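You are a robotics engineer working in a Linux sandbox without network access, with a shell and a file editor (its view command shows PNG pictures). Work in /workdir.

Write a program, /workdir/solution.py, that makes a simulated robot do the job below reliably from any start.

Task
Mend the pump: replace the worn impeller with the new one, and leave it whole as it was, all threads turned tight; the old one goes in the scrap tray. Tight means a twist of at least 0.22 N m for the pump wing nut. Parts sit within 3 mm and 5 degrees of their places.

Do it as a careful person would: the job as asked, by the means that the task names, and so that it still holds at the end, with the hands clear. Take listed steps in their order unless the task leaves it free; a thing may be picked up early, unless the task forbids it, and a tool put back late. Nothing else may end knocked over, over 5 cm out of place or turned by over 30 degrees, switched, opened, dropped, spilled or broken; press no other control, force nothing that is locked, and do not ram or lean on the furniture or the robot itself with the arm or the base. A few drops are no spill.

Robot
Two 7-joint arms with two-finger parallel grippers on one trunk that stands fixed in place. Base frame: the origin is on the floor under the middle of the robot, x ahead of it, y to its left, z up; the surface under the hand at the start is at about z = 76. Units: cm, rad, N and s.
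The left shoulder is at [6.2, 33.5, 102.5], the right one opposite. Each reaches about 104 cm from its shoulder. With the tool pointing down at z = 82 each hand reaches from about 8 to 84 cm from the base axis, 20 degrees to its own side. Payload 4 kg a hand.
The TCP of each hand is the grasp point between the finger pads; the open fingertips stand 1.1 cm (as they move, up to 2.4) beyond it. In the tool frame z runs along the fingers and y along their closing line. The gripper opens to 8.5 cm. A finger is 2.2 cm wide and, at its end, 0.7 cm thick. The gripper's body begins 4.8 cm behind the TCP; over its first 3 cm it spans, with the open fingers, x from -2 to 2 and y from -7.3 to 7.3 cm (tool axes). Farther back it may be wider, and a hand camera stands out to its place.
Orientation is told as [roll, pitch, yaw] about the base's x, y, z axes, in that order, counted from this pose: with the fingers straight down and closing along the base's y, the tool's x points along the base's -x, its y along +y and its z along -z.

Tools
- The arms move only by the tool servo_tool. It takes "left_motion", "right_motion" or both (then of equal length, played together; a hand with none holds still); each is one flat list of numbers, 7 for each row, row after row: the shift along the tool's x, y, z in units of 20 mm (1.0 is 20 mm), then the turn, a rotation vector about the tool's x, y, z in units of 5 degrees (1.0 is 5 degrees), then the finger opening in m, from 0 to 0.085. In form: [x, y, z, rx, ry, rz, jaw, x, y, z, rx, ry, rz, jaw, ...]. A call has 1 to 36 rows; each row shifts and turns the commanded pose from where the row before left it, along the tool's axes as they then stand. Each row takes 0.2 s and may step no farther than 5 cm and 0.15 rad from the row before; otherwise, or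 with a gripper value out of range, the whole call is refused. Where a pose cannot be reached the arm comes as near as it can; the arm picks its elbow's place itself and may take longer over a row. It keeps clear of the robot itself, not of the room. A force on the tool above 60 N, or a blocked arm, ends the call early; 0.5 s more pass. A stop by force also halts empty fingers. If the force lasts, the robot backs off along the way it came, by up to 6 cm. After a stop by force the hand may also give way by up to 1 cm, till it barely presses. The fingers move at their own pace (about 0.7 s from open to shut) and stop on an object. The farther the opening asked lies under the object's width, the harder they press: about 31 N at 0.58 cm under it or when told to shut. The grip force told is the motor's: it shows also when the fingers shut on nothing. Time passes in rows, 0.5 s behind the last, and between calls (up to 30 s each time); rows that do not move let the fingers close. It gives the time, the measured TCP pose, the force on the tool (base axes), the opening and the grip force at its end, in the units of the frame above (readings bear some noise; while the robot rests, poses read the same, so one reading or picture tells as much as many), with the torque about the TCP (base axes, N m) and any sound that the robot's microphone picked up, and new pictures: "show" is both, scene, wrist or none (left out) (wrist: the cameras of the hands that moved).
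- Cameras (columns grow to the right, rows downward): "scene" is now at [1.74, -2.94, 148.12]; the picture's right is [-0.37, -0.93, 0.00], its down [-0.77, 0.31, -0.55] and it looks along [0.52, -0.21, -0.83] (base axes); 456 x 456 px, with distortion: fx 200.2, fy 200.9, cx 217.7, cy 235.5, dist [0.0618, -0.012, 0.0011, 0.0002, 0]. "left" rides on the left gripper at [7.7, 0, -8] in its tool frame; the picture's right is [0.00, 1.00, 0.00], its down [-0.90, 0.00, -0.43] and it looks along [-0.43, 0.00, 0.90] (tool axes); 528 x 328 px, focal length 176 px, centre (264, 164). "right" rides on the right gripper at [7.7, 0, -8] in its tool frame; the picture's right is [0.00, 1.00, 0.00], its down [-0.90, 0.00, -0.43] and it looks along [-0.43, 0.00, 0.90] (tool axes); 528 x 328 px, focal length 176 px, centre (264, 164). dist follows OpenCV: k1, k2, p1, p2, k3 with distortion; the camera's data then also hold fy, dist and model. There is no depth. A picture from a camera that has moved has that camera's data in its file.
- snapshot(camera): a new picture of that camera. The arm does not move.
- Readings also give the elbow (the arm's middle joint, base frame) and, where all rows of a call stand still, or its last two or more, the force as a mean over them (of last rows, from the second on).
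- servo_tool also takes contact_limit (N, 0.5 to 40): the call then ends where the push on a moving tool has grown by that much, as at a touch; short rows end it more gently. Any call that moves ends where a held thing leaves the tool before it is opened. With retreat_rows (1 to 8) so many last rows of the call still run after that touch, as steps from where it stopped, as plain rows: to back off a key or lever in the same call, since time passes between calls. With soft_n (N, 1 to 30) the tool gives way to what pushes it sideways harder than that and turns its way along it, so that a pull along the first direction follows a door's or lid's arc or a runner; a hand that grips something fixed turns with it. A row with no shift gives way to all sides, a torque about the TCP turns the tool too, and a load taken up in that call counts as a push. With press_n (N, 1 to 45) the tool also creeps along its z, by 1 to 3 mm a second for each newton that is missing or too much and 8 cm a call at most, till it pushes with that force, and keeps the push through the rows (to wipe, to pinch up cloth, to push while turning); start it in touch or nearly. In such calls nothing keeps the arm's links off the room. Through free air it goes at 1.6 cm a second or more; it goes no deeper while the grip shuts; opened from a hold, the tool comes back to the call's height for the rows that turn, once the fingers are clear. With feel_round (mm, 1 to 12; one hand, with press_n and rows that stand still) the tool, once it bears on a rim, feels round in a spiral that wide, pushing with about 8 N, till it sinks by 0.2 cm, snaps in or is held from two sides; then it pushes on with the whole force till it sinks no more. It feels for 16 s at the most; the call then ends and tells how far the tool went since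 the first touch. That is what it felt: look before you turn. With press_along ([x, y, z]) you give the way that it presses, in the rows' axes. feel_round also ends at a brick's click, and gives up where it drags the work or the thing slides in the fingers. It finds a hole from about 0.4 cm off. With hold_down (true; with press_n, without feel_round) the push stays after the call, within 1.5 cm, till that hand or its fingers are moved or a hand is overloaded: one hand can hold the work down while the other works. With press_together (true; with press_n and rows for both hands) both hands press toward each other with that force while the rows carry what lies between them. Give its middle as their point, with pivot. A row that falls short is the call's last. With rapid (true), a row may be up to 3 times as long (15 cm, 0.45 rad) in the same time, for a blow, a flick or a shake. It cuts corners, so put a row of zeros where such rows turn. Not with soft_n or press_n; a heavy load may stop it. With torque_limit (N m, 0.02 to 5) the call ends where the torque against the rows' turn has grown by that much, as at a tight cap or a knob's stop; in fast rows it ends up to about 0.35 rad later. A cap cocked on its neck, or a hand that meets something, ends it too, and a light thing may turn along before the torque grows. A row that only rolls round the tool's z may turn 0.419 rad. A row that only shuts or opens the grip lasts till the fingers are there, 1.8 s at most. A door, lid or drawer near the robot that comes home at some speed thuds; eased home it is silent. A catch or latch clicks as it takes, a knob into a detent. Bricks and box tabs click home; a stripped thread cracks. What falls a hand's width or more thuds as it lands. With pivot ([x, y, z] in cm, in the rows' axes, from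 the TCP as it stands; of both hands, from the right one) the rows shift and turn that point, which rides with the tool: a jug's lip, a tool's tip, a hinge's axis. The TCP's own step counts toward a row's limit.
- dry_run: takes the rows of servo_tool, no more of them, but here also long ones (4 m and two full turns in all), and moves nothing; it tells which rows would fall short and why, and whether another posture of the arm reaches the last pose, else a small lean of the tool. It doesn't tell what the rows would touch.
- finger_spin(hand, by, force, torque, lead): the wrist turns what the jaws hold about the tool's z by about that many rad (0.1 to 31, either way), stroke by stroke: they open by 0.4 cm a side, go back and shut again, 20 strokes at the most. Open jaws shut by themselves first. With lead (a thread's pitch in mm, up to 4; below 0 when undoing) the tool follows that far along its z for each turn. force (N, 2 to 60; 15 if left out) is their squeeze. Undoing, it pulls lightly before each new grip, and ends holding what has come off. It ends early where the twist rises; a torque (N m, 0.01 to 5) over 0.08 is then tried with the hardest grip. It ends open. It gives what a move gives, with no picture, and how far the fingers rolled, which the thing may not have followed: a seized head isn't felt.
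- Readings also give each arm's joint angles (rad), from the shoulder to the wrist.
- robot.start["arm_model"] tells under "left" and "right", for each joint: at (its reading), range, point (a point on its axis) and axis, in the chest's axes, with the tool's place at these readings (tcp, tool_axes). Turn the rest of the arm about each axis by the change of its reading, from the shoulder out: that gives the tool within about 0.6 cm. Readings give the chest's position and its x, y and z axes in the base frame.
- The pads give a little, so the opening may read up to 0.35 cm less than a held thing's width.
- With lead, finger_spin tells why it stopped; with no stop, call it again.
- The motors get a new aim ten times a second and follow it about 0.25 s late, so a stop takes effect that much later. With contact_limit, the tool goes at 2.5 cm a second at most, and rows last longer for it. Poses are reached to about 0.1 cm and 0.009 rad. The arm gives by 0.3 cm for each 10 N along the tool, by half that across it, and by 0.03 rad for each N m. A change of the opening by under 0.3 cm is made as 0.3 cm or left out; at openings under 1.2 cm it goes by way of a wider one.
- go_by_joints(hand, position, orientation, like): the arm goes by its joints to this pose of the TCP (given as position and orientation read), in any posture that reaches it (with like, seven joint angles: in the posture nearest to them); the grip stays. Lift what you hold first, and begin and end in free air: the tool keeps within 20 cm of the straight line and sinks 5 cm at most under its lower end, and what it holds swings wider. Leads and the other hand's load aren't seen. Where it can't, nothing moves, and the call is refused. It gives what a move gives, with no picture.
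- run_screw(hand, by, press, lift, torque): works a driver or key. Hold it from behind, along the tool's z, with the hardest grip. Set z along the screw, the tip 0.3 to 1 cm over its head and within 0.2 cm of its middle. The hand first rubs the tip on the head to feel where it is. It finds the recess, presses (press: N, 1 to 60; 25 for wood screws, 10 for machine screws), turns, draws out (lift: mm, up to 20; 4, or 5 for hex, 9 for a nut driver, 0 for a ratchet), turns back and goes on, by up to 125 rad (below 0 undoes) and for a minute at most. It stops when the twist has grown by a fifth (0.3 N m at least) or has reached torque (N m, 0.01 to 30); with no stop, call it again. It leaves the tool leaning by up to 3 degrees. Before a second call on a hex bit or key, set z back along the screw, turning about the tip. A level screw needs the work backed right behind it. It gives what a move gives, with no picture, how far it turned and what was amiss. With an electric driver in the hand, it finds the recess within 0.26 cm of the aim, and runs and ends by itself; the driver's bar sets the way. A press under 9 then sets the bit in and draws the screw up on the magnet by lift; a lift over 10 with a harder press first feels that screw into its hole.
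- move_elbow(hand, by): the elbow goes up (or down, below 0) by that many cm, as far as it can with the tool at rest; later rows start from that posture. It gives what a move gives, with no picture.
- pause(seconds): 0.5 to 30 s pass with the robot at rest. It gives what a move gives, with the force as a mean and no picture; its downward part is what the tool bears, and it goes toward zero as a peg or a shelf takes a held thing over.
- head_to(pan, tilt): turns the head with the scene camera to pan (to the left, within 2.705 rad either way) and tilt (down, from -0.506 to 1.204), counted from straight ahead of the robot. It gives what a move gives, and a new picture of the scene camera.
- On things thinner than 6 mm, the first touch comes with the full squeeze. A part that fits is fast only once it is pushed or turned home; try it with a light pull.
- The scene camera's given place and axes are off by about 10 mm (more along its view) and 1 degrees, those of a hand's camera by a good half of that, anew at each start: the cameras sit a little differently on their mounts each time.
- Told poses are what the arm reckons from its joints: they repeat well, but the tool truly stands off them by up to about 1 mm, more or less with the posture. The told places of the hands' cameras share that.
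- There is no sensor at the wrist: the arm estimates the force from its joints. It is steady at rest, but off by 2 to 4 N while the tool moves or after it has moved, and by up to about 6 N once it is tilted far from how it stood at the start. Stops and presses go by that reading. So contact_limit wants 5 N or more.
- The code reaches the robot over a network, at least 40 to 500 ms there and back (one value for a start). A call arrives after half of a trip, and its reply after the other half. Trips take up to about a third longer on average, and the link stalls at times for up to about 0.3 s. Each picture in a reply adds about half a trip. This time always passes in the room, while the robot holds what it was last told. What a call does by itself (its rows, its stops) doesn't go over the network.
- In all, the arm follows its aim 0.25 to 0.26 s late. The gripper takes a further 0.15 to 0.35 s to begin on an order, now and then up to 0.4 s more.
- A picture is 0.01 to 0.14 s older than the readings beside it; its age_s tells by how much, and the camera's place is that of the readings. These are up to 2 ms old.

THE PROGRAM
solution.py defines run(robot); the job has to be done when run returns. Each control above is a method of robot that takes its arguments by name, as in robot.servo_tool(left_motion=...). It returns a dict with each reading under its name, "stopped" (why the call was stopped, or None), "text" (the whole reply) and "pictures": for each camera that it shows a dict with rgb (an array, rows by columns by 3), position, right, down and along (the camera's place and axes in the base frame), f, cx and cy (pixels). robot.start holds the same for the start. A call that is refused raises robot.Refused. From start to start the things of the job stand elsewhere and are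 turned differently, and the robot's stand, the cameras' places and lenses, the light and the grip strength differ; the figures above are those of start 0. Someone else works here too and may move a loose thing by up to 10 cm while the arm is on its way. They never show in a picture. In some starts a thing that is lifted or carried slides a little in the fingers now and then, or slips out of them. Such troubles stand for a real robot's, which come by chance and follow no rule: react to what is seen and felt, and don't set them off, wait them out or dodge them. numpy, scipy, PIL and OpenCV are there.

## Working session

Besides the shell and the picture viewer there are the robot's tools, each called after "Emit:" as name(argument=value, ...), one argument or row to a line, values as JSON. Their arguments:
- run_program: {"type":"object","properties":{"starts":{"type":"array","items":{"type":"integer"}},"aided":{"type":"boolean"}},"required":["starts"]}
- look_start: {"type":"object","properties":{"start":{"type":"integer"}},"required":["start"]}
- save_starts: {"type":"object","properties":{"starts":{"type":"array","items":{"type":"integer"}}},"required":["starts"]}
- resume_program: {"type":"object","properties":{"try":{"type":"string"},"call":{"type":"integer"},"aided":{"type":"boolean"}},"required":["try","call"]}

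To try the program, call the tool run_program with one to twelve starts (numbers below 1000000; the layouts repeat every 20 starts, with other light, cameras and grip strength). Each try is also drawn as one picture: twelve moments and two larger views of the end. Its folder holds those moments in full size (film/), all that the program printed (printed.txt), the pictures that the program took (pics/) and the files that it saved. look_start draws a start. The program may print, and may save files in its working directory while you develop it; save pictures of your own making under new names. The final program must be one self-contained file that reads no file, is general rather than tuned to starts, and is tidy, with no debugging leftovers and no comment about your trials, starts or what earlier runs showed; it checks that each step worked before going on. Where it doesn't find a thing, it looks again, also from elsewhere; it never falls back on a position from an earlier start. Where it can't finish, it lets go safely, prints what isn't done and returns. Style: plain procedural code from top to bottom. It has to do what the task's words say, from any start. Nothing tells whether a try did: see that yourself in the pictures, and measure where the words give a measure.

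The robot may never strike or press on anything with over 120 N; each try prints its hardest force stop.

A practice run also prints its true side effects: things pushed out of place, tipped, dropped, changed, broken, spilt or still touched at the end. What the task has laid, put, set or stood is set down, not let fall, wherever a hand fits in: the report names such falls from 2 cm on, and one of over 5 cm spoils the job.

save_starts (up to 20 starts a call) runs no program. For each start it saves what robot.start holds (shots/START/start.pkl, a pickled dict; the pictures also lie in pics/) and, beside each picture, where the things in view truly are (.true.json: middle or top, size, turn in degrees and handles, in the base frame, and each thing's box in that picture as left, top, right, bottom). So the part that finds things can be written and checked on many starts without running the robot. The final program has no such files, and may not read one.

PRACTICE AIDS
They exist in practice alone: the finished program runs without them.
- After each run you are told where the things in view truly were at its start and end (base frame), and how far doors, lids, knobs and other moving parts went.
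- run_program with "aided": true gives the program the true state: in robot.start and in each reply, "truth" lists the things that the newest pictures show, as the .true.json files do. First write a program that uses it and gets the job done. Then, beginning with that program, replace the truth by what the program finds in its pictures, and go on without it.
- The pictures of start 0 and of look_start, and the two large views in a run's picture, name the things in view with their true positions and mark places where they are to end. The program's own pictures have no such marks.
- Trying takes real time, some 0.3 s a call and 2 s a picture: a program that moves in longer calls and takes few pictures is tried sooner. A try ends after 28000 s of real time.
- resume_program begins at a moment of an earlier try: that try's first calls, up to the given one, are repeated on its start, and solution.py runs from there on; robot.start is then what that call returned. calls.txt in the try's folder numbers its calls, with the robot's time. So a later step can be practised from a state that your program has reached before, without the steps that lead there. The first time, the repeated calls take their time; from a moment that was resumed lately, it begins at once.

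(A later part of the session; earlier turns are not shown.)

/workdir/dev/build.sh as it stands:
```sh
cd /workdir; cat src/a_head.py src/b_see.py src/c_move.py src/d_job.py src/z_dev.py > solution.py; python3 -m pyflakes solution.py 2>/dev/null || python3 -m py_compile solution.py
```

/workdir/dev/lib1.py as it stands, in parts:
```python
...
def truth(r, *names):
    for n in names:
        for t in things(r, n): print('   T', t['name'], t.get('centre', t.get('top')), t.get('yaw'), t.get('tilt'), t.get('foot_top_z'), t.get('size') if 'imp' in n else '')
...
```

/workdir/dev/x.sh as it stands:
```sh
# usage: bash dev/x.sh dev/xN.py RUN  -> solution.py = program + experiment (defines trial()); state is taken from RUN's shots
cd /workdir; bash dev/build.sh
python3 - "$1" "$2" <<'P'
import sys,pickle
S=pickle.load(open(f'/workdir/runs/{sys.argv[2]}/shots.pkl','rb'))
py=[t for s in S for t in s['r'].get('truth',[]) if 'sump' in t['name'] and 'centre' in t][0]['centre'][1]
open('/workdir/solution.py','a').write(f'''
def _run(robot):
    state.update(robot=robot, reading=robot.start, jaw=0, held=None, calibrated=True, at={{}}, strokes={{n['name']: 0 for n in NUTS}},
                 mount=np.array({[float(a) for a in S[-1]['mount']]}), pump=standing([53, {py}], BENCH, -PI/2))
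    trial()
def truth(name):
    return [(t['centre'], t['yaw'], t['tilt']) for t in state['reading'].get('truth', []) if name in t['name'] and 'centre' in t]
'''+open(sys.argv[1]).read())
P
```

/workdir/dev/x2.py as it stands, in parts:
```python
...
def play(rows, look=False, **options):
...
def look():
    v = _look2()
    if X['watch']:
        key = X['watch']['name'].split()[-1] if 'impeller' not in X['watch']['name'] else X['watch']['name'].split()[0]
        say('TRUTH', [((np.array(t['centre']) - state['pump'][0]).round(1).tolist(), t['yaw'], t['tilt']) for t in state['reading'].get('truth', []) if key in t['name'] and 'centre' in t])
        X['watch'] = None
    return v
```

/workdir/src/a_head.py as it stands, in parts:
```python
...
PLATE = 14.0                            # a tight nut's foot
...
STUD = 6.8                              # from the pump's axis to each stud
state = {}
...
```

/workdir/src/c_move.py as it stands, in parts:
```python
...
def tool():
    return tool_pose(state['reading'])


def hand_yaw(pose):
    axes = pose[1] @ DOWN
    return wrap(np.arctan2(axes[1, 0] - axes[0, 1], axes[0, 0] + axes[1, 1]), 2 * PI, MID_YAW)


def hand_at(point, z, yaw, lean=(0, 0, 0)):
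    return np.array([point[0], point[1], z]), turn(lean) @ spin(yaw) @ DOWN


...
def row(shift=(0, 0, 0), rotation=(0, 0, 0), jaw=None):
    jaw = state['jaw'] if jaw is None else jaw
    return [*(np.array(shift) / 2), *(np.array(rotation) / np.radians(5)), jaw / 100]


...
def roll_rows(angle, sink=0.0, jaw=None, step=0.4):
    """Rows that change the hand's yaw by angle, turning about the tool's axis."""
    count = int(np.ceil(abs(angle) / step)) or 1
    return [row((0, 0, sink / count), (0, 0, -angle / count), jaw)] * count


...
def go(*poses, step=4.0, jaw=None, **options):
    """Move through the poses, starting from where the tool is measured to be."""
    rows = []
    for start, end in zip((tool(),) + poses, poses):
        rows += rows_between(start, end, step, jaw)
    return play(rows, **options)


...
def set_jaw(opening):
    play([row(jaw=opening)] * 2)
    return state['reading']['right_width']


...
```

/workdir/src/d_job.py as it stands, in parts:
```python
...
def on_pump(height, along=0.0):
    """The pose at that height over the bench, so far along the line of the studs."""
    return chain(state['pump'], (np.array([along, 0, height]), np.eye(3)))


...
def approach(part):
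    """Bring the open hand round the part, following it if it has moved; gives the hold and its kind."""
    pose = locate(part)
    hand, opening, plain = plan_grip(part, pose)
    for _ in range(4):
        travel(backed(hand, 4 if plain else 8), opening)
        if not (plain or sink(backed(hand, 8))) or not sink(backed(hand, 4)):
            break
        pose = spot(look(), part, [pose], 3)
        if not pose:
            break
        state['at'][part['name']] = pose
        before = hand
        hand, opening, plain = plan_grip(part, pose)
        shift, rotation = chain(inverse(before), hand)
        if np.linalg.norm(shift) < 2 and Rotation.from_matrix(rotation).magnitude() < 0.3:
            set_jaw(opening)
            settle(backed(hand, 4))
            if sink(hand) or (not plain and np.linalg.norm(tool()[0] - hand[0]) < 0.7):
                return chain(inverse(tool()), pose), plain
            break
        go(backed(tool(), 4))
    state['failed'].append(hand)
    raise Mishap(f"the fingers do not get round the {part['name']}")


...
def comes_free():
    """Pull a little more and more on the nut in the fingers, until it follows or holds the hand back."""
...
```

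View /workdir/runs/018_start12/film.png

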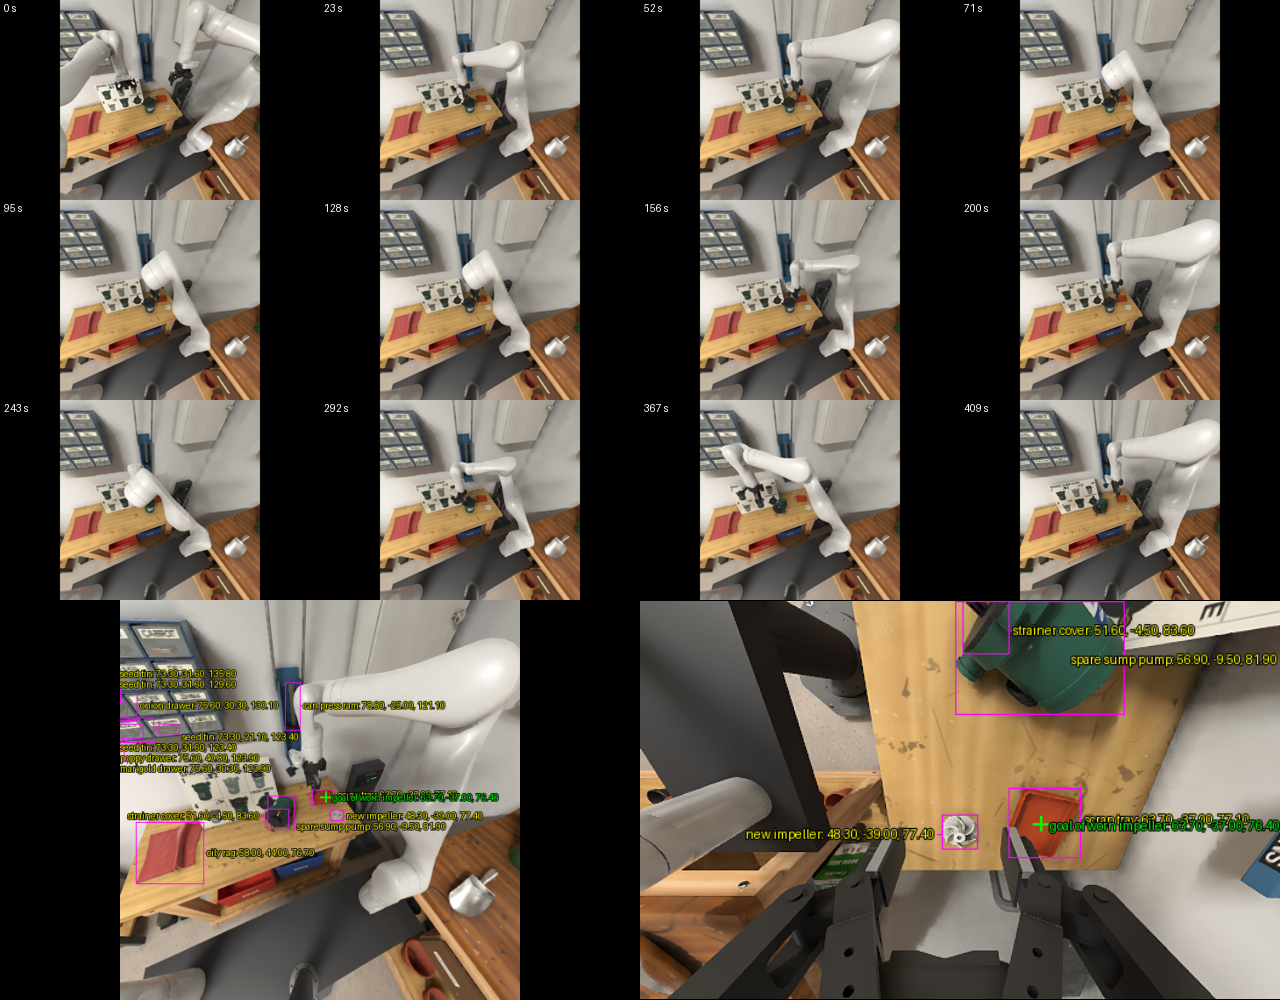

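```bash
cd /workdir && grep -E ' t(2[89][0-9]|3[0-4][0-9]) |^(2[89][0-9]|3[0-4][0-9]) ' runs/018_start12/log.txt | cut -c7-135 | tail -42; echo; grep -B22 -A6 'MISHAP' runs/018_start15/log.txt | tail -29 | cut -c1-150
```

```text
c97 t292 [53.0, -10.72, 93.04] [0.0, 0.004, -1.19] F[-2  3  0] T0.08 w1.29 q[-0.2 -1.3  0.8]  
c98 t293 [53.0, -10.72, 93.05] [-0.002, 0.005, -1.19] F[-1  3 -2] T0.09 w1.29 q[-0.2 -1.3  0.8]  
ull 0.01 -1.9
c99 t294 [53.01, -10.77, 93.08] [-0.001, 0.007, -1.19] F[-1  3 -4] T0.09 w1.29 q[-0.2 -1.3  0.8]  
ull 0.04 -4.3
c100 t295 [53.03, -10.83, 93.14] [-0.003, 0.007, -1.19] F[-1  2 -6] T0.07 w1.29 q[-0.2 -1.3  0.8]  
ull 0.1 -5.9
c101 t300 [53.07, -10.78, 93.72] [0.003, -0.002, 1.94] F[2 0 0] T0.04 w4.41 q[ 1.   1.1 -1.1]  
c102 t304 [53.04, -10.84, 93.02] [0.004, -0.002, -1.188] F[1 2 0] T-0.14 w1.29 q[-0.2 -1.3  0.8]  
c103 t305 [53.05, -10.84, 93.02] [0.002, -0.002, -1.19] F[ 1  2 -2] T-0.15 w1.29 q[-0.2 -1.3  0.8]  
ull 0.0 -1.8
c104 t306 [53.05, -10.84, 93.03] [0.0, 0.0, -1.189] F[ 2  3 -5] T-0.14 w1.29 q[-0.2 -1.3  0.8]  
ull 0.01 -5.2
c105 t311 [52.9, -10.72, 93.45] [0.003, -0.004, 1.947] F[ 1 -1  0] T-0.05 w4.41 q[ 1.   1.1 -1.1]  
c106 t315 [53.02, -10.75, 93.25] [0.003, -0.003, -1.194] F[0 1 0] T0.06 w1.29 q[-0.2 -1.3  0.8]  
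c107 t316 [53.09, -10.81, 93.34] [0.004, -0.004, -1.201] F[ 2 -1 -1] T0.14 w1.29 q[-0.2 -1.3  0.8]  
ull 0.09 -0.8
c108 t318 [53.07, -10.77, 93.51] [0.002, -0.005, -1.201] F[ 1 -1 -1] T0.03 w1.29 q[-0.2 -1.3  0.8]  
ull 0.26 -1.3
c109 t319 [53.05, -10.75, 93.63] [0.002, -0.005, -1.201] F[ 1 -1 -2] T0.09 w1.29 q[-0.2 -1.3  0.8]  
ull 0.38 -1.5
c110 t320 [53.03, -10.77, 93.82] [0.002, -0.005, -1.201] F[ 2 -1  0] T0.14 w1.29 q[-0.2 -1.3  0.8]  
ull 0.57 -0.4
ee after {'first wing nut': 12, 'second wing nut': 12}
c111 t321 [52.98, -10.8, 96.84] [0.002, -0.005, -1.201] F[ 2 -1 -3] T0.13 w1.15 q[-0.1 -1.4  0.8]  
c112 t322 [52.99, -10.74, 96.85] [0.002, -0.005, -1.201] F[ 2 -1 -1] T0.13 w0.0 q[-0.1 -1.4  0.8] stopped in row 1 (right hand): 
SHAP take_off_nut stopped in row 1 (right hand): the held thing left the tool; the comma [52.99, -10.74, 96.85] 0.0
c113 t323 [52.99, -10.75, 96.85] [0.002, -0.005, -1.201] F[ 2 -1 -1] T0.13 w0.0 q[-0.1 -1.4  0.8]  
c114 t324 [52.99, -10.75, 96.85] [0.002, -0.005, -1.201] F[ 2 -1 -1] T0.13 w4.44 q[-0.1 -1.4  0.8]  
c115 t327 [47.98, -22.55, 104.0] [0.0, 0.0, -1.571] F[ 0 -1 -1] T0.01 w4.44 q[-0.1 -0.5  1.2]  
c116 t329 [53.04, -17.51, 97.95] [-0.004, -0.002, -1.569] F[ 0 -1 -1] T0.01 w4.44 q[ 0.  -0.5  1. ]  
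c117 t329 [53.01, -17.54, 97.98] [-0.002, 0.0, -1.569] F[ 0  0 -1] T-0.01 w4.44 q[ 0.  -0.5  1. ]  
 spot #12 cover [ 53.01 -17.56  89.47] -90.0 0.1 q0.95
 nut on #12 second wing nut [ 52.99 -10.76  90.28] -83.6 0.0 q0.82
c118 t335 [53.02, -10.76, 97.1] [-0.002, 0.0, 1.684] F[1 0 0] T0.04 w4.44 q[ 0.6  0.2 -1.8]  
c119 t337 [53.04, -10.76, 92.73] [-0.002, 0.0, 1.686] F[ 0 -2  2] T0.04 w4.44 q[ 0.6  0.2 -1.8]  
c120 t342 [52.71, -10.34, 93.22] [0.003, 0.005, -1.185] F[-4  4  0] T0.29 w0.88 q[-0.1 -1.2  0.9]  
SHAP take_off_nut the second wing nut is not in the fingers [52.71, -10.34, 93.22] 0.88
c121 t344 [52.66, -10.14, 93.23] [0.0, 0.012, -1.18] F[-2  2 -3] T-0.05 w4.41 q[-0.1 -1.2  0.9]  
c122 t345 [53.0, -10.8, 99.24] [-0.005, 0.002, -1.204] F[ 2 -1  0] T0.12 w4.41 q[-0.1 -1.2  0.9]  
c123 t346 [52.69, -10.06, 96.94] [0.002, -0.005, -1.206] F[1 0 2] T-0.07 w4.41 q[-0.1 -1.2  0.9]  
c124 t349 [47.95, -22.57, 104.03] [0.004, 0.0, -1.572] F[ 0 -1  0] T-0.04 w4.41 q[-0.1 -0.5  1.2]  

      c154 t469 [53.06, -10.79, 93.4] [-0.005, -0.007, -1.201] F[ 1 -2  1] T-0.09 w1.3 q[-0.1 -1.2  0.9]  
469  pull 0.1 1.4
      c155 t470 [53.06, -10.82, 93.59] [-0.005, -0.007, -1.201] F[ 0 -1  0] T-0.07 w1.3 q[-0.1 -1.2  0.9]  
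470  pull 0.29 0.4
      c156 t472 [53.05, -10.82, 93.83] [-0.005, -0.007, -1.201] F[ 0 -2  0] T-0.06 w1.3 q[-0.1 -1.2  0.9]  
472  pull 0.53 -0.5
472 free after {'first wing nut': 12, 'second wing nut': 12}
      c157 t473 [53.05, -10.79, 96.78] [-0.005, -0.007, -1.199] F[1 0 0] T-0.04 w1.3 q[-0.1 -1.2  0.9]  
      c158 t475 [52.68, -8.94, 97.0] [0.0, 0.0, -1.588] F[-1 -2  0] T0.06 w2.81 q[-0.1 -1.1  0.5]  
      c159 t476 [52.66, -8.94, 96.97] [0.0, 0.002, -1.587] F[-1 -2  0] T0.06 w2.81 q[-0.1 -1.1  0.5]  
476 MISHAP take_off_nut FORCED second wing nut at [-0.1  7.4 21. ] [52.66, -8.94, 96.97] 2.81
      c160 t478 [52.65, -8.95, 96.97] [0.0, 0.002, -1.587] F[-1 -2  0] T0.07 w0.0 q[-0.1 -1.1  0.5]  
      c161 t480 [52.65, -8.95, 96.97] [0.0, 0.002, -1.587] F[-1 -2  0] T0.06 w4.43 q[-0.1 -1.1  0.5]  
      c162 t482 [47.98, -22.59, 103.99] [-0.002, 0.002, -1.568] F[0 0 2] T-0.06 w4.43 q[-0.1 -0.5  1.2]  
      c163 t484 [53.01, -17.55, 97.98] [0.001, -0.007, -1.587] F[ 0 -1  0] T0.03 w4.43 q[ 0.  -0.5  1. ]  
      c164 t485 [53.01, -17.61, 97.92] [0.004, -0.005, -1.586] F[ 1 -1  1] T0.05 w4.43 q[ 0.  -0.5  1. ]  
485 TRUTH [([0.0, 6.7, 15.5], -69.0, 0), ([-13.2, 14.0, 0.9], -99.0, 0)]
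485    spot #26 cover [ 52.95 -17.53  89.45] -90.5 0.1 q0.96
485    nut on #26 second wing nut [ 53.03 -10.71  90.2 ] -68.3 0.0 q0.69
      c165 t491 [52.93, -10.64, 97.12] [-0.002, -0.005, 1.955] F[-1 -1  0] T-0.09 w4.43 q[ 0.5  0.2 -1.5]  
      c166 t493 [52.97, -10.77, 92.77] [0.005, 0.0, 1.95] F[ 0 -1  1] T0.06 w4.43 q[ 0.5  0.2 -1.5]  
      c167 t498 [52.68, -10.12, 93.71] [0.011, 0.002, -1.183] F[-8  3  7] T0.14 w0.47 q[-0.1 -1.2  0.9]  
498 MISHAP take_off_nut the second wing nut is not in the fingers [52.68, -10.12, 93.71] 0.47
      c168 t501 [53.19, -10.66, 93.31] [0.002, 0.004, -1.197] F[-1 -1  1] T0.05 w4.43 q[-0.1 -1.2  0.9]  
      c169 t502 [52.94, -10.74, 99.16] [0.004, 0.004, -1.197] F[ 0 -1  0] T-0.15 w4.43 q[-0.1 -1.2  0.9]  
      c170 t504 [53.27, -10.64, 96.99] [-0.002, -0.003, -1.197] F[ 0 -1  1] T0.11 w4.43 q[-0.1 -1.2  0.9]  
      c171 t507 [47.93, -22.47, 103.92] [-0.005, -0.004, -1.569] F[ 0 -1  0] T0.0 w4.43 q[-0.1 -0.5  1.2]  
      c172 t510 [53.0, -17.63, 98.21] [0.004, 0.002, -1.579] F[0 0 2] T-0.01 w4.43 q[ 0.  -0.5  1. ]  
      c173 t511 [53.0, -17.63, 98.2] [0.004, 0.0, -1.579] F[ 0 -1  2] T0.0 w4.43 q[ 0.  -0.5  1. ]  
```

```bash
cd /workdir && for s in 1 2 4 6 8 9 14 16 18 19; do echo "== $s"; grep -E ' pull|free after|start [0-9]' runs/018_start$s/log.txt | sed "s/{.*//" | cut -c1-60 | head -32 | sed 's/^[0-9]* *//' | tr '\n' ';' | sed 's/pull //g' | cut -c1-420; echo; done
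```

```text
== 1
0.0 -9.2;0.0 -3.7;0.0 -8.2;0.0 -5.4;-0.01 -0.9;0.2 -1.9;0.35 -2.1;0.6 -1.8;free after ;0.0 -7.4;0.0 -4.0;0.04 -7.1;0.0 -7.6;0.05 -1.4;0.23 -2.1;0.38 -1.4;0.57 -1.6;free after ;

== 2
0.0 -3.5;0.0 -5.2;0.0 -4.9;0.0 -6.6;0.0 -5.5;0.03 -1.9;0.21 -1.9;0.41 -2.3;0.51 -2.6;free after ;0.0 -3.0;0.04 -6.3;0.01 -4.7;0.08 -7.6;0.0 -4.8;0.03 -7.7;0.12 -2.0;0.33 -1.3;0.44 -1.5;0.64 -2.3;free after ;start 0 -0.0 [ 0.05 -0.    2.66];0.0 2.1;0.0 -1.4;0.0 -3.5;0.01 -10.8;start 0 0.18 [ 0.14 -0.    2.5 ];0.0 1.9;0.1 -1.2;0.21 -1.2;0.4 -1.2;0.62 -1.5;

== 4
0.01 -7.3;0.0 -5.3;0.0 -8.4;0.13 1.8;0.31 1.5;0.51 0.9;free after ;0.0 -4.9;0.01 -6.5;0.0 -4.7;0.01 -8.1;0.01 -6.9;0.1 -0.8;0.29 -1.5;0.49 -1.2;0.58 -1.4;free after ;

== 6
0.0 -6.1;0.0 -7.7;0.0 -6.9;0.05 -0.6;0.26 -0.8;0.46 -0.9;0.56 -0.7;free after ;

== 8
0.0 -4.2;0.0 -8.1;0.0 -3.6;0.0 -8.2;0.01 -3.0;0.01 -4.5;0.01 -8.5;-0.05 -0.6;0.16 -0.2;0.34 -0.2;0.55 -0.5;free after ;0.01 -3.0;0.04 -5.8;0.0 -2.5;0.03 -5.5;0.0 -3.6;0.01 -5.4;0.05 0.5;0.18 0.6;0.41 0.1;0.59 0.9;free after ;

== 9
0.01 -4.6;0.01 -8.4;0.0 -6.3;0.0 -7.5;0.05 0.6;0.32 -0.4;0.44 -0.7;0.61 -0.7;free after ;0.0 -5.9;0.0 -4.5;0.0 -6.0;0.0 -2.7;0.0 -6.2;-0.01 1.3;0.18 0.1;0.4 -0.3;0.52 -0.5;free after ;start 0 -0.02 [-0.14 -0.    2.6 ];0.0 0.3;0.0 -3.7;0.0 -5.7;

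== 14
0.01 -4.3;0.01 -7.7;0.0 -1.0;0.0 -4.8;0.0 -6.7;0.0 -3.3;0.0 -7.2;-0.01 -0.1;0.13 -0.7;0.35 0.1;0.52 0.8;free after ;0.01 -5.3;0.0 -3.1;0.0 -6.7;0.01 -1.4;0.05 -4.4;0.12 -5.4;0.15 -0.3;0.34 -0.7;0.46 -0.9;0.69 -1.4;free after ;start 0 0.29 [-0.02 -0.    2.67];0.0 3.2;0.0 -0.5;0.0 -4.2;0.0 -5.9;start 0 0.11 [0.12 0.   2.57];0.0 2.8;0.0 -0.6;0.0 -4.0;

== 16
0.0 -4.9;0.01 -8.8;0.0 -5.4;0.0 -5.7;0.01 -1.4;0.14 -1.0;0.35 -1.5;0.53 -2.6;free after ;0.0 -6.2;0.0 -3.8;0.0 -5.1;0.0 -4.3;0.02 -7.4;0.02 -0.6;0.22 -2.1;0.44 -1.3;0.52 -0.9;free after ;start 0 0.08 [0.01 0.   2.5 ];0.0 1.0;0.0 -2.7;0.0 -5.7;start 0 -0.06 [-0.01  0.    2.62];0.0 2.0;0.0 -2.8;0.0 -8.6;

== 18
0.0 -5.0;0.0 -8.8;0.0 -6.0;0.01 -7.2;0.2 0.2;0.29 -0.3;0.5 -0.1;0.68 -0.7;free after ;0.0 -4.1;0.02 -7.4;0.01 -4.7;0.09 -6.5;0.03 -4.3;0.09 -5.5;-0.01 -0.7;0.19 -1.6;0.38 -1.1;0.51 -0.8;free after ;

== 19
0.0 -4.4;0.0 -6.2;0.0 -3.4;0.0 -5.3;0.0 -2.0;0.0 -5.7;0.03 -1.4;0.28 -1.2;0.37 -1.7;0.61 -1.8;free after ;0.0 -1.1;0.02 -4.5;0.06 -4.8;0.18 -14.3;0.0 -3.6;0.02 -6.6;0.0 -1.5;0.02 -4.8;0.03 -6.6;0.05 -1.1;0.28 -0.5;0.48 -1.6;0.56 -1.3;free after ;
```

```bash
cd /workdir && sed -n '117,122p' runs/018_start12/calls.txt | cut -c1-260; sed -i "s/strokes={{n\['name'\]: 0 for n in NUTS}},/failed=[], wood=43.0, strokes={{n['name']: 0 for n in NUTS}},/" dev/x.sh; cat > dev/x3.py <<'E'
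def trial():
    state['jaw'] = 4.4
    stud = on_pump(PLATE, STUD)[0]
    def rep(tag):
        look(); r = state['reading']
        print(tag, r['right_position'], round(hand_yaw(tool()), 2), np.round(r['right_force']).astype(int), r['right_wrist_torque'][2], r['right_width'], truth('nut')[:1], truth('sump'), [l for l in r['text'].split('\n') if 'heard' in l])
    rep('at')
    go(hand_at(stud, stud[2] + 3.1, hand_yaw(tool()))); rep('up')
    set_jaw(0); rep('shut')
    for k in range(5):
        play(roll_rows(0.15, -0.003, jaw=0) + [row()]); rep('roll')
    print('free', comes_free()); rep('pulled')
E
bash dev/x.sh dev/x3.py 018_start12
```

```text
117 329.7 s servo_tool
118 335.3 s servo_tool
119 337.6 s servo_tool
120 342.5 s servo_tool
121 344.6 s servo_tool
122 345.6 s servo_tool
```

Emit:
resume_program(
  try="018_start12",
  call=119,
  aided=true,
)

```text
start 12: the program ran to its end; ended at 364 s after 24 calls; force stops 0; side effects: wj pu pump was pushed out of place; wj pu cover is still touched; wj pu nut1 is still touched; picture: runs/019_start12/film.png
truly, at the start (base frame, cm): new impeller middle [48.3, -39.0, 77.4], turned -74.0 degrees; strainer cover middle [53.0, -17.5, 90.8], turned -90.0 degrees; pump wing nut middle [53.0, -10.7, 90.9], turned -90.0 degrees; pump wing nut middle [53.0, -24.3, 90.9], turned -90.0 degrees; scrap tray top [63.7, -37.0, 76.4], turned 77.0 degrees; plant label middle [74.2, 9.0, 122.8], turned -92.0 degrees; labels drawer middle [75.6, 9.2, 123.9], slid to 0.0 (shut 0.0, open 11.2); spare sump pump middle [54.3, -17.5, 83.4], turned -90.0 degrees; pump leaflet middle [73.6, 6.5, 89.3], turned -90.0 degrees; seed tin middle [73.3, 10.6, 135.8], turned -87.0 degrees; can press ram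 middle [78.8, -25.0, 121.1], slid to -0.0 (shut 0.0, open 13.0); seed tin middle [73.3, 21.1, 129.6], turned -88.0 degrees; dill drawer middle [75.6, 9.2, 136.3], slid to -0.0 (shut 0.0, open 11.2); aster drawer middle [75.6, 19.7, 130.1], slid to -0.0 (shut 0.0, open 11.2); seed tin middle [73.3, 21.1, 135.8], turned -91.0 degrees; seed tin middle [73.3, 31.6, 123.4], turned -91.0 degrees
truly, at the end (base frame, cm): new impeller middle [48.3, -39.0, 77.4], turned -74.0 degrees; strainer cover middle [55.7, -26.2, 90.9], turned -38.0 degrees; pump wing nut middle [51.5, -23.0, 95.4], turned -35.0 degrees; pump wing nut middle [51.0, -1.5, 76.9], turned -180.0 degrees; worn impeller middle [54.8, -25.3, 89.2], turned -38.0 degrees; scrap tray top [63.7, -37.0, 76.4], turned 77.0 degrees; spare sump pump middle [53.5, -22.1, 84.9], turned -38.0 degrees; scrap tray middle [63.7, -37.0, 77.1], turned 77.0 degrees; can press ram middle [78.8, -25.0, 121.1], slid to -0.0 (shut 0.0, open 13.0); seed tin middle [73.3, 31.6, 123.4], turned -91.0 degrees; pump leaflet middle [73.6, 6.5, 89.3], turned -90.0 degrees; poppy drawer middle [75.6, 40.8, 123.9], slid to -0.0 (shut 0.0, open 11.2); seed tin middle [73.3, 31.6, 129.6], turned -92.0 degrees; marigold drawer middle [75.6, 30.3, 123.9], slid to 0.0 (shut 0.0, open 11.2); oily rag middle [58.0, 43.9, 76.7], its own corners [[45.7, 55.1, 76.5], [45.9, 34.3, 76.3], [69.6, 32.0, 76.3], [70.2, 55.7, 76.5]], 85% lying open; seed tin middle [73.3, 21.1, 123.4], turned -87.0 degrees
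truly, parts that move: labels drawer slides from 0 (shut) to 112 (open) mm: 0 at the start, 0 to 0 on the way, 0 at the end; can press ram slides from 0 (shut) to 130 (open) mm: -0 at the start, -0 to -0 on the way, -0 at the end; dill drawer slides from 0 (shut) to 112 (open) mm: -0 at the start, -0 to -0 on the way, -0 at the end; aster drawer slides from 0 (shut) to 112 (open) mm: -0 at the start, -0 to -0 on the way, -0 at the end; poppy drawer slides from 0 (shut) to 112 (open) mm: -0 at the start, -0 to -0 on the way, -0 at the end; marigold drawer slides from 0 (shut) to 112 (open) mm: 0 at the start, 0 to 0 on the way, 0 at the end; onion drawer slides from 0 (shut) to 112 (open) mm: -0 at the start, -0 to -0 on the way, -0 at the end
at [53.04, -10.77, 92.76] -4.6 [ 0 -1  2] 0.03 4.44 [([53.0, -10.7, 91.5], -83.0, 0)] [([54.3, -17.5, 83.4], -90.0, 0)] []
up [53.37, -24.27, 94.21] -4.6 [ 4  0 14] -0.03 4.58 [([53.8, -20.7, 95.3], -82.0, 32)] [([54.7, -22.2, 84.8], -91.0, 32)] []
shut [53.31, -24.31, 94.26] -4.6 [ 4 -2 16] -0.08 4.55 [([53.7, -20.8, 95.3], -82.0, 32)] [([54.6, -22.2, 84.8], -91.0, 32)] []
roll [53.4, -24.32, 94.32] -4.45 [ 2  0 16] 0.05 4.41 [([53.3, -20.9, 95.3], -73.0, 33)] [([54.5, -22.1, 84.8], -82.0, 33)] []
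roll [53.46, -24.28, 94.39] -4.3 [ 5  1 16] 0.06 4.3 [([52.9, -20.9, 95.4], -64.0, 33)] [([54.3, -21.9, 84.8], -73.0, 33)] []
roll [53.42, -24.18, 94.44] -4.16 [ 4  1 19] 0.01 4.27 [([52.3, -21.0, 95.3], -55.0, 32)] [([54.1, -21.7, 84.9], -64.0, 32)] []
roll [53.48, -24.34, 95.14] -4.01 [ 2 -3 31] -0.1 0.35 [([51.9, -22.7, 95.4], -42.0, 36)] [([53.8, -22.1, 84.9], -46.0, 36)] []
roll [53.47, -24.41, 95.15] -3.86 [ 2 -3 30] 0.07 0.35 [([51.7, -23.0, 95.4], -36.0, 36)] [([53.7, -22.1, 84.9], -40.0, 36)] []
free False
pulled [53.26, -24.35, 95.15] -3.86 [ 3 -2  9] 0.03 0.38 [([51.5, -23.0, 95.4], -35.0, 35)] [([53.5, -22.1, 84.9], -38.0, 35)] []
```

```bash
cd /workdir && sed -i 's/on_pump(PLATE, STUD)/on_pump(PLATE, -STUD)/' dev/x3.py && bash dev/x.sh dev/x3.py 018_start12
```

```text
(no output)
```

Emit:
resume_program(
  try="018_start12",
  call=119,
  aided=true,
)

```text
start 12: the program ran to its end; ended at 357 s after 20 calls; force stops 0; side effects: wj pu nut1 is still touched; picture: runs/020_start12/film.png
truly, at the start (base frame, cm): new impeller middle [48.3, -39.0, 77.4], turned -74.0 degrees; strainer cover middle [53.0, -17.5, 90.8], turned -90.0 degrees; pump wing nut middle [53.0, -10.7, 90.9], turned -90.0 degrees; pump wing nut middle [53.0, -24.3, 90.9], turned -90.0 degrees; scrap tray top [63.7, -37.0, 76.4], turned 77.0 degrees; plant label middle [74.2, 9.0, 122.8], turned -92.0 degrees; labels drawer middle [75.6, 9.2, 123.9], slid to 0.0 (shut 0.0, open 11.2); spare sump pump middle [54.3, -17.5, 83.4], turned -90.0 degrees; pump leaflet middle [73.6, 6.5, 89.3], turned -90.0 degrees; seed tin middle [73.3, 10.6, 135.8], turned -87.0 degrees; can press ram middle [78.8, -25.0, 121.1], slid to -0.0 (shut 0.0, open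 13.0); seed tin middle [73.3, 21.1, 129.6], turned -88.0 degrees; dill drawer middle [75.6, 9.2, 136.3], slid to -0.0 (shut 0.0, open 11.2); aster drawer middle [75.6, 19.7, 130.1], slid to -0.0 (shut 0.0, open 11.2); seed tin middle [73.3, 21.1, 135.8], turned -91.0 degrees; seed tin middle [73.3, 31.6, 123.4], turned -91.0 degrees
truly, at the end (base frame, cm): new impeller middle [48.3, -39.0, 77.4], turned -74.0 degrees; strainer cover middle [53.3, -17.8, 90.8], turned -83.0 degrees; pump wing nut middle [52.9, -10.7, 92.2], turned -67.0 degrees; pump wing nut middle [51.0, -1.5, 76.9], turned -180.0 degrees; worn impeller middle [53.4, -17.8, 88.7], turned -84.0 degrees; scrap tray top [63.7, -37.0, 76.4], turned 77.0 degrees; spare sump pump middle [54.7, -17.7, 83.4], turned -83.0 degrees; pump leaflet middle [73.6, 6.5, 89.3], turned -90.0 degrees; scrap tray middle [63.7, -37.0, 77.1], turned 77.0 degrees; seed tin middle [73.3, 31.6, 123.4], turned -91.0 degrees; poppy drawer middle [75.6, 40.8, 123.9], slid to -0.0 (shut 0.0, open 11.2); can press ram middle [78.8, -25.0, 121.1], slid to -0.0 (shut 0.0, open 13.0); seed tin middle [73.3, 31.6, 129.6], turned -92.0 degrees; marigold drawer middle [75.6, 30.3, 123.9], slid to 0.0 (shut 0.0, open 11.2); oily rag middle [58.0, 43.9, 76.7], its own corners [[45.7, 55.1, 76.5], [45.9, 34.3, 76.3], [69.6, 32.0, 76.3], [70.2, 55.7, 76.5]], 85% lying open; plant label middle [74.2, 9.0, 122.8], turned -92.0 degrees
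truly, parts that move: labels drawer slides from 0 (shut) to 112 (open) mm: 0 at the start, 0 to 0 on the way, 0 at the end; can press ram slides from 0 (shut) to 130 (open) mm: -0 at the start, -0 to -0 on the way, -0 at the end; dill drawer slides from 0 (shut) to 112 (open) mm: -0 at the start, -0 to -0 on the way, -0 at the end; aster drawer slides from 0 (shut) to 112 (open) mm: -0 at the start, -0 to -0 on the way, -0 at the end; poppy drawer slides from 0 (shut) to 112 (open) mm: -0 at the start, -0 to -0 on the way, -0 at the end; marigold drawer slides from 0 (shut) to 112 (open) mm: 0 at the start, 0 to 0 on the way, 0 at the end
at [53.04, -10.77, 92.76] -4.6 [ 0 -1  2] 0.03 4.44 [([53.0, -10.7, 91.5], -83.0, 0)] [([54.3, -17.5, 83.4], -90.0, 0)] []
up [52.95, -10.63, 93.09] -4.6 [ 0 -2 -1] -0.06 4.44 [([53.0, -10.7, 91.5], -83.0, 0)] [([54.3, -17.5, 83.4], -90.0, 0)] []
shut [53.04, -10.64, 93.1] -4.6 [ 3  0 -1] 0.03 1.33 [([53.0, -10.7, 91.5], -83.0, 0)] [([54.3, -17.5, 83.4], -90.0, 0)] []
roll [53.04, -10.69, 93.1] -4.46 [ 4 -1 -1] -0.27 1.36 [([53.0, -10.7, 91.5], -80.0, 0)] [([54.3, -17.5, 83.4], -90.0, 0)] []
roll [53.03, -10.67, 93.1] -4.31 [0 1 1] -0.15 1.44 [([53.0, -10.7, 91.5], -80.0, 0)] [([54.3, -17.5, 83.4], -90.0, 0)] []
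roll [53.02, -10.69, 93.09] -4.15 [2 0 0] 0.05 1.47 [([53.0, -10.7, 91.5], -80.0, 0)] [([54.3, -17.5, 83.4], -90.0, 0)] []
roll [53.01, -10.7, 93.08] -4.03 [ 3 -1  0] -0.78 1.57 [([53.0, -10.7, 91.5], -80.0, 0)] [([54.3, -17.5, 83.4], -90.0, 0)] []
roll [52.51, -11.06, 93.11] -3.87 [-7 -7  4] -0.45 1.57 [([52.5, -11.1, 91.5], -71.0, 1)] [([54.8, -17.7, 83.5], -81.0, 1)] []
free True
pulled [52.94, -10.69, 93.74] -3.85 [1 0 0] 0.09 1.47 [([52.9, -10.7, 92.2], -67.0, 0)] [([54.7, -17.7, 83.4], -83.0, 0)] []
```

```bash
cd /workdir
f(){ grep -v '^      c' runs/018_start$1/log.txt | grep -v 'pull\|felt\|cal #\|spot #[0-9]* cover.* 89\.[45]' | sed 's/ wing nut//; s/MISHAP [a-z_]* /M /; s/the fingers do not get round the/no-round/; s/(right hand): //' | cut -c1-125; }; echo == 6; f 6 | sed -n '6,26p'; echo == 18; f 18 | sed -n '8,34p';  echo == 9; f 9 | tail -42 | head -26
```

```text
== 6
64    spot #11 scrap tray [ 52.98 -22.57  76.  ] -90.2 0.0 q0.00
67    spot #12 scrap tray [ 67.8  -41.67  75.99] -93.5 0.0 q0.65
67    spot #12 new impeller [ 49.46 -42.5   76.  ] -61.8 0.0 q0.86
76    nut on #13 first [ 52.97 -29.35  89.96] -88.8 0.0 q0.78
192 free after {'first': 12, 'second wing nut': 0}
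196 M FORCED first at [-0.1 -5.3 21. ] [52.66, -24.83, 96.97] 2.81
209 TRUTH [([0.2, 6.8, 14.9], -91.0, 0), ([-0.1, -3.4, 14.9], -32.0, 0)]
216    spot #15 first [ 53.14 -22.6   90.  ] -90.8 0.0 q0.00
224    spot #16 first [ 52.83 -25.94  90.02] -32.2 0.0 q0.74
233    spot #17 first [ 53.14 -22.6   90.  ] -90.8 0.0 q0.00
241    spot #18 first [ 52.92 -26.    90.01] -32.1 0.0 q0.69
252    spot #19 first [ 52.92 -26.    90.01] -32.1 0.0 q0.00
252 M no-round first [52.92, -26.03, 96.62] 4.86
269    spot #21 first [ 53.14 -22.6   90.  ] -90.7 0.0 q0.00
277    spot #22 first [ 52.91 -25.98  90.02] -31.9 0.0 q0.71
285    spot #23 first [ 53.14 -22.6   90.  ] -90.7 0.0 q0.00
293    spot #24 first [ 52.97 -26.67  92.09] -30.5 0.0 q0.69
299    spot #25 first [ 53.71 -26.64  92.09] -28.9 0.0 q0.64
307 M the fingers missed the first [53.73, -26.62, 94.66] 0.0
331    spot #27 first [ 53.12 -22.59  90.  ] -90.8 0.0 q0.00
339    spot #28 first [ 52.89 -25.95  90.02] -32.0 0.0 q0.69
== 18
206 M FORCED first at [-1.1  5.4 21. ] [51.71, -9.14, 96.97] 2.8
222 TRUTH [([-0.0, 6.9, 14.9], -90.0, 0), ([-1.7, 3.5, 14.9], -146.0, 0)]
230    spot #12 first [ 51.35 -14.18  90.  ] 33.4 0.0 q0.71
234    spot #13 first [ 51.3  -14.17  90.  ] 32.6 0.0 q0.66
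246    spot #14 first [ 51.25 -14.11  89.99] 32.6 0.0 q0.75
257 M no-round first [51.53, -14.0, 93.73] 4.85
284    spot #16 first [ 51.37 -14.17  90.  ] 34.1 0.0 q0.68
288    spot #17 first [ 51.3  -14.17  90.  ] 32.5 0.0 q0.71
297    spot #18 first [ 51.31 -14.22  89.99] 33.5 0.2 q0.75
345    nut on #19 second [ 51.07 -10.74  89.96] -81.5 0.0 q0.60
477 free after {'first': 12, 'second wing nut': 12}
479 M stopped in row 1 the held thing left the tool; the comma [51.0, -10.78, 96.89] 0.0
490 TRUTH [([-1.8, 3.0, 14.7], 30.0, 90), ([-1.3, 15.9, 0.9], -179.0, 0)]
492    spot #21 second [ 50.16 -13.78  91.01] 30.7 118.0 q0.62
496    spot #22 second [ 50.13 -13.78  91.  ] 31.1 118.0 q0.58
507    spot #23 second [ 50.13 -13.78  91.  ] 31.1 118.0 q0.00
507 M no-round second [51.23, -15.52, 96.36] 4.85
524    spot #25 second [ 50.19 -13.78  91.01] 31.7 118.0 q0.58
527    spot #26 second [ 50.16 -13.83  91.01] 32.6 118.0 q0.62
538    spot #27 second [ 50.16 -13.83  91.01] 32.6 118.0 q0.00
538 M no-round second [53.04, -16.03, 95.98] 4.85
556    spot #29 second [ 50.15 -13.79  91.  ] 31.3 118.0 q0.70
559    spot #30 second [ 50.09 -13.77  91.  ] 32.5 118.0 q0.63
572    spot #31 second [ 50.09 -13.77  91.  ] 32.5 118.0 q0.00
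572 M no-round second [50.85, -17.26, 95.98] 4.85
594    spot #33 second [ 50.18 -13.79  91.01] 31.4 118.0 q0.60
598    spot #34 second [ 50.19 -13.76  91.01] 29.0 118.0 q0.58
== 9
916    spot #61 first [51.54 -1.49 76.97] 93.7 118.1 q0.82
949    spot #62 first [50.97 -1.74 76.  ] 91.7 0.0 q0.90
957    spot #63 first [50.96 -1.7  75.99] 91.4 0.0 q0.72
968 M stopped in row 5 the held thing left the tool; the comma [50.9, -1.71, 82.65] 0.0
989    spot #65 first [48.46 -2.12 76.99] -96.8 118.0 q0.70
1000    spot #66 first [48.63 -1.83 77.  ] -87.8 117.9 q0.82
1039    spot #67 first [51.34 -1.74 76.  ] 89.3 0.0 q0.93
1047    spot #68 first [51.38 -1.66 76.  ] 88.8 0.0 q0.80
1058    held #69 first [51.33 -1.64 80.  ] 88.6 0.8 q0.75
1070    held #71 first [ 53.3  -24.36  91.78] 150.6 0.5 q0.60
1076    held #72 first [ 53.12 -24.25  90.58] 148.1 0.4 q0.50
1076 start 0 -0.02 [-0.14 -0.    2.6 ]
1235   open 12 0.37 0.03
1242    nut on #73 first [ 53.13 -24.38  90.14] -65.3 0.0 q0.81
1263    spot #75 second [ 44.35 -31.06  76.  ] 177.1 0.0 q0.77
1275    spot #76 second [ 44.34 -30.96  76.  ] 179.7 0.0 q0.67
1284    held #77 second [ 44.39 -30.97  80.03] -179.8 0.6 q0.57
1290 M FORCED second at [-8.3  0.4 21.9] [45.74, -16.41, 97.77] 2.81
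1300 TRUTH [([-8.7, 0.1, 0.9], -179.0, 0), ([-0.1, -6.9, 14.9], -67.0, 0)]
1302    spot #80 second [ 53.2  -17.53  90.  ] -90.1 0.0 q0.00
1309    spot #81 second [ 53.2  -17.53  90.  ] -90.1 0.0 q0.00
1318    spot #82 second [ 44.6  -17.53  76.  ] 0.0 0.0 q0.97
1327    spot #83 second [ 44.65 -17.45  76.01] -2.5 1.9 q0.91
1339 M FORCED second at [-12.    0.5   8.1] [40.13, -16.87, 85.77] 2.81
1352 TRUTH [([-9.5, 0.2, 0.9], 178.0, 0), ([-0.1, -6.9, 14.9], -67.0, 0)]
1356    spot #85 second [ 43.77 -17.46  76.  ] -1.1 0.0 q0.79
```

```bash
cd /workdir && f(){ grep -v '^      c' runs/018_start$1/log.txt | grep -v 'pull\|felt\|cal #\|spot #[0-9]* cover.* 89\.[45]' | sed 's/ wing nut//; s/MISHAP [a-z_]* /M /; s/the fingers do not get round the/no-round/; s/(right hand): //' | cut -c1-135; }; echo == 4; f 4 | tail -22; for s in 1 2 4 8 9 14 16 19; do echo "== $s"; grep -A3 -E 'FORCED|left the tool' runs/018_start$s/log.txt >/dev/null; grep -E 'FORCED|TRUTH|MISHAP' runs/018_start$s/log.txt | grep -v 'not get round' | sed 's/ wing nut//; s/MISHAP [a-z_]* /M /; s/(right hand): //' | cut -c1-105 | head -16; done
```

```text
== 4
739    spot #49 pump [ 53.01 -17.61  89.37] -89.8 0.0 q0.94
743    held #50 cover [ 53.07 -17.59  91.47] -89.8 0.2 q0.95
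751 seat cover 0 0.03
756    sits #51 cover [ 52.95 -17.65  89.46] -89.9 0.3 q0.94
778    spot #53 first [56.8  -1.49 76.99] -66.3 118.0 q0.71
791    spot #54 first [57.19 -1.47 77.03] -66.4 118.1 q0.42
813 M FORCED first at [ -3.5 -15.9  19.1] [49.24, -33.53, 94.1] 4.73
831 TRUTH [([0.7, -23.2, 0.6], -71.0, 118), ([-1.5, 10.4, 0.9], -145.0, 0)]
834    spot #56 first [ 52.84 -41.05  76.99] 105.4 118.0 q0.67
848    spot #57 first [ 52.8  -41.01  76.97] 107.0 118.1 q0.72
859 M stopped in row 7 the held thing left the tool; the comma [55.28, -40.31, 83.95] 0.0
879    spot #59 first [ 55.78 -39.24  76.99] 98.4 118.0 q0.81
891    spot #60 first [ 55.8  -39.19  76.95] 97.0 118.0 q0.72
910 M a pose was out of reach [49.69, -33.57, 86.56] 3.48
920 M a pose was out of reach [49.75, -33.53, 86.58] 3.48
931 M a pose was out of reach [49.81, -33.56, 86.45] 3.48
941 M stopped in row 18 the held thing left the tool; the comm [49.75, -33.57, 88.6] 0.0
963    spot #62 first [ 56.86 -29.6   76.99] 158.8 118.0 q0.78
974 M no-round first [60.84, -25.81, 87.5] 4.87
978 M stopped in row 2 the force on the tool passed its limit  [60.91, -25.02, 88.77] 6.29
981 M stopped in row 2 the force on the tool passed its limit  [60.7, -25.25, 88.82] 7.8
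984 M stopped in row 2 the force on the tool passed its limit  [60.91, -25.09, 89.24] 8.52
== 1
181 M FORCED first at [-0.2 -5.3 21. ] [52.68, -19.72, 96.97] 2.81
194 TRUTH [([-0.1, 6.7, 14.9], -89.0, 0), ([-2.4, -3.8, 14.7], 124.0, 90)]
450 M FORCED cover at [-1.  10.7 21. ] [51.48, 0.24, 97.03] 6.96
462 TRUTH [([-0.2, 7.3, 12.9], -128.0, 71)]
== 2
190 M FORCED first at [-0.8  2.3 21. ] [51.98, -22.18, 97.01] 2.84
205 TRUTH [([0.1, 6.7, 14.9], -91.0, 0), ([-0.9, 0.9, 17.0], -104.0, 0)]
438 M FORCED cover at [-0.3  7.  21. ] [52.51, -13.54, 96.99] 6.99
451 TRUTH [([-0.2, 3.4, 15.8], -91.0, 5)]
521 M FORCED worn impeller at [ 0.4 -7.  21. ] [53.74, -41.57, 96.98] 3.71
533 TRUTH []
609 M FORCED new impeller at [-11.1  -3.5  22.7] [42.64, -30.0, 99.13] 3.71
620 TRUTH [([-11.9, -3.7, 1.4], -10.0, 0)]
823 M FORCED first at [-6.4 10.   8.3] [46.09, -16.83, 85.82] 2.93
838 TRUTH [([-8.6, 13.5, 0.9], 180.0, 0), ([-2.5, 12.1, 0.7], 128.0, 90)]
== 4
196 M FORCED first at [-1.6 11.4 21. ] [51.1, -3.02, 97.05] 2.81
214 TRUTH [([0.0, 6.7, 14.9], -90.0, 0), ([-1.6, 10.3, 0.9], -145.0, 0)]
378 M FORCED second at [-0.1  5.2 21. ] [52.72, -15.44, 96.96] 2.81
388 TRUTH [([1.7, 16.7, 0.6], -72.0, 118), ([-1.7, 10.4, 0.9], -145.0, 0)]
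441 M FORCED cover at [-2.1 22.6  8.6] [50.91, 4.98, 83.56] 6.96
458 TRUTH [([-1.7, 22.6, 1.3], -86.0, 0)]
536 M FORCED worn impeller at [ 0.1  0.1 17.5] [53.18, -17.55, 95.48] 3.72
549 TRUTH [([-0.0, 0.1, 12.7], -90.0, 0)]
632 M FORCED new impeller at [ -0.  -21.4  21.4] [50.01, -32.0, 98.32] 3.72
643 TRUTH [([0.1, -21.4, 1.4], 156.0, 0)]
813 M FORCED first at [ -3.5 -15.9  19.1] [49.24, -33.53, 94.1] 4.73
831 TRUTH [([0.7, -23.2, 0.6], -71.0, 118), ([-1.5, 10.4, 0.9], -145.0, 0)]
859 M stopped in row 7 the held thing left the tool; the comma [55.28, -40.31, 83.95] 0.0
910 M a pose was out of reach [49.69, -33.57, 86.56] 3.48
920 M a pose was out of reach [49.75, -33.53, 86.58] 3.48
931 M a pose was out of reach [49.81, -33.56, 86.45] 3.48
== 8
378 M FORCED cover at [-1.  10.7 21. ] [51.44, 0.33, 97.04] 6.95
391 TRUTH [([0.1, 7.2, 12.9], -156.0, 81)]
== 9
472 M the fingers missed the new impeller [37.64, -20.84, 80.23] 0.0
595 M stopped in row 4 the held thing left the tool; the comma [50.53, 11.08, 96.22] 0.55
608 TRUTH [([-2.5, 28.7, 1.3], -91.0, 0)]
692 M FORCED first at [-4.7  9.6 21.4] [45.76, -14.25, 97.89] 2.81
707 TRUTH [([-8.7, -13.5, 0.9], 179.0, 0), ([-4.0, 10.2, 0.9], 173.0, 0)]
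786 M FORCED first at [-5.5 11.2 14. ] [47.5, -6.27, 97.01] 2.81
797 TRUTH [([-8.7, -13.5, 0.9], 179.0, 0), ([-17.7, 17.1, 0.9], -25.0, 180)]
968 M stopped in row 5 the held thing left the tool; the comma [50.9, -1.71, 82.65] 0.0
1290 M FORCED second at [-8.3  0.4 21.9] [45.74, -16.41, 97.77] 2.81
1300 TRUTH [([-8.7, 0.1, 0.9], -179.0, 0), ([-0.1, -6.9, 14.9], -67.0, 0)]
1339 M FORCED second at [-12.    0.5   8.1] [40.13, -16.87, 85.77] 2.81
1352 TRUTH [([-9.5, 0.2, 0.9], 178.0, 0), ([-0.1, -6.9, 14.9], -67.0, 0)]
1376 M stopped in row 8 the held thing left the tool; the comma [39.3, -16.72, 85.71] 0.0
1399 M a pose was out of reach [35.56, -20.85, 86.77] 4.85
1422 M a pose was out of reach [35.65, -20.64, 86.81] 4.85
1445 M a pose was out of reach [35.58, -20.84, 87.07] 4.85
== 14
182 M FORCED first at [-0.8  2.3 21. ] [51.85, -17.15, 96.96] 2.81
196 TRUTH [([0.0, 6.8, 14.9], -90.0, 0), ([-0.9, 1.9, 17.0], -110.0, 0)]
225 M FORCED first at [-1.3  7.6 22.1] [51.32, -12.2, 97.71] 2.81
239 TRUTH [([0.1, 6.9, 14.9], -90.0, 0), ([-0.9, 16.9, 0.9], -12.0, 0)]
388 M FORCED second at [-4.  10.7 21. ] [48.01, -10.91, 97.08] 2.81
399 TRUTH [([-4.2, 10.8, 0.9], -139.0, 0), ([-1.0, 16.9, 0.9], -12.0, 0)]
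440 M FORCED cover at [-1.5 21.8 21. ] [50.94, 6.54, 97.05] 6.96
455 TRUTH [([-3.5, 21.5, 1.5], -100.0, 2)]
525 M FORCED worn impeller at [-0.  -0.  16.2] [52.97, -22.66, 93.79] 3.74
536 TRUTH []
712 M stopped in row 1 the held thing left the tool; the comma [49.05, -8.32, 79.07] 0.0
1001 M FORCED second at [-4.9 11.3  8. ] [47.78, -10.85, 85.76] 2.81
1010 TRUTH [([-4.7, 11.0, 0.9], 128.0, 0), ([-0.0, -6.8, 14.9], 109.0, 0)]
== 16
182 M FORCED first at [-1.2  6.9 21. ] [51.59, -7.61, 96.93] 2.79
197 TRUTH [([-0.1, 6.8, 14.9], -89.0, 0), ([-17.0, -0.7, 0.7], -146.0, 90)]
348 M FORCED second at [-0.8 10.5 21. ] [51.89, -5.9, 96.98] 2.79
357 TRUTH [([-13.6, 8.0, 0.7], -158.0, 90), ([-17.0, -0.7, 0.7], -146.0, 90)]
399 M FORCED cover at [-0.3  3.5 21. ] [52.07, -7.08, 96.96] 6.96
410 TRUTH [([-0.0, -0.0, 14.8], -89.0, 0)]
667 M the fingers missed the first [35.69, -18.37, 79.26] 0.93
1305 M FORCED second at [-4.8  3.1 21.5] [49.12, -13.75, 97.48] 2.79
1313 TRUTH [([-4.9, 3.2, 14.9], 61.0, 0), ([0.1, -6.8, 14.9], -79.0, 0)]
== 19
354 M FORCED second at [-1.  -5.4 21. ] [51.7, -30.95, 97.02] 2.8
366 TRUTH [([-1.1, -4.6, 14.9], -123.0, 0), ([-2.0, 16.1, 0.9], 179.0, 0)]
495 M FORCED worn impeller at [ 4.  -9.8 21. ] [59.62, -38.83, 97.12] 3.72
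506 TRUTH [([9.0, -18.8, 2.7], -175.0, 16)]
619 M FORCED new impeller at [-7.5 -7.2 23.1] [44.32, -22.42, 99.99] 3.72
631 TRUTH [([-10.9, -18.1, 1.4], 71.0, 0)]
672 M stopped in row 1 the held thing left the tool; the comma [42.13, -40.75, 84.11] 0.0
771 M FORCED cover at [-7.   7.3 23.2] [44.48, -22.42, 99.96] 6.97
784 TRUTH [([-5.9, 7.9, 6.0], -126.0, 66)]
```

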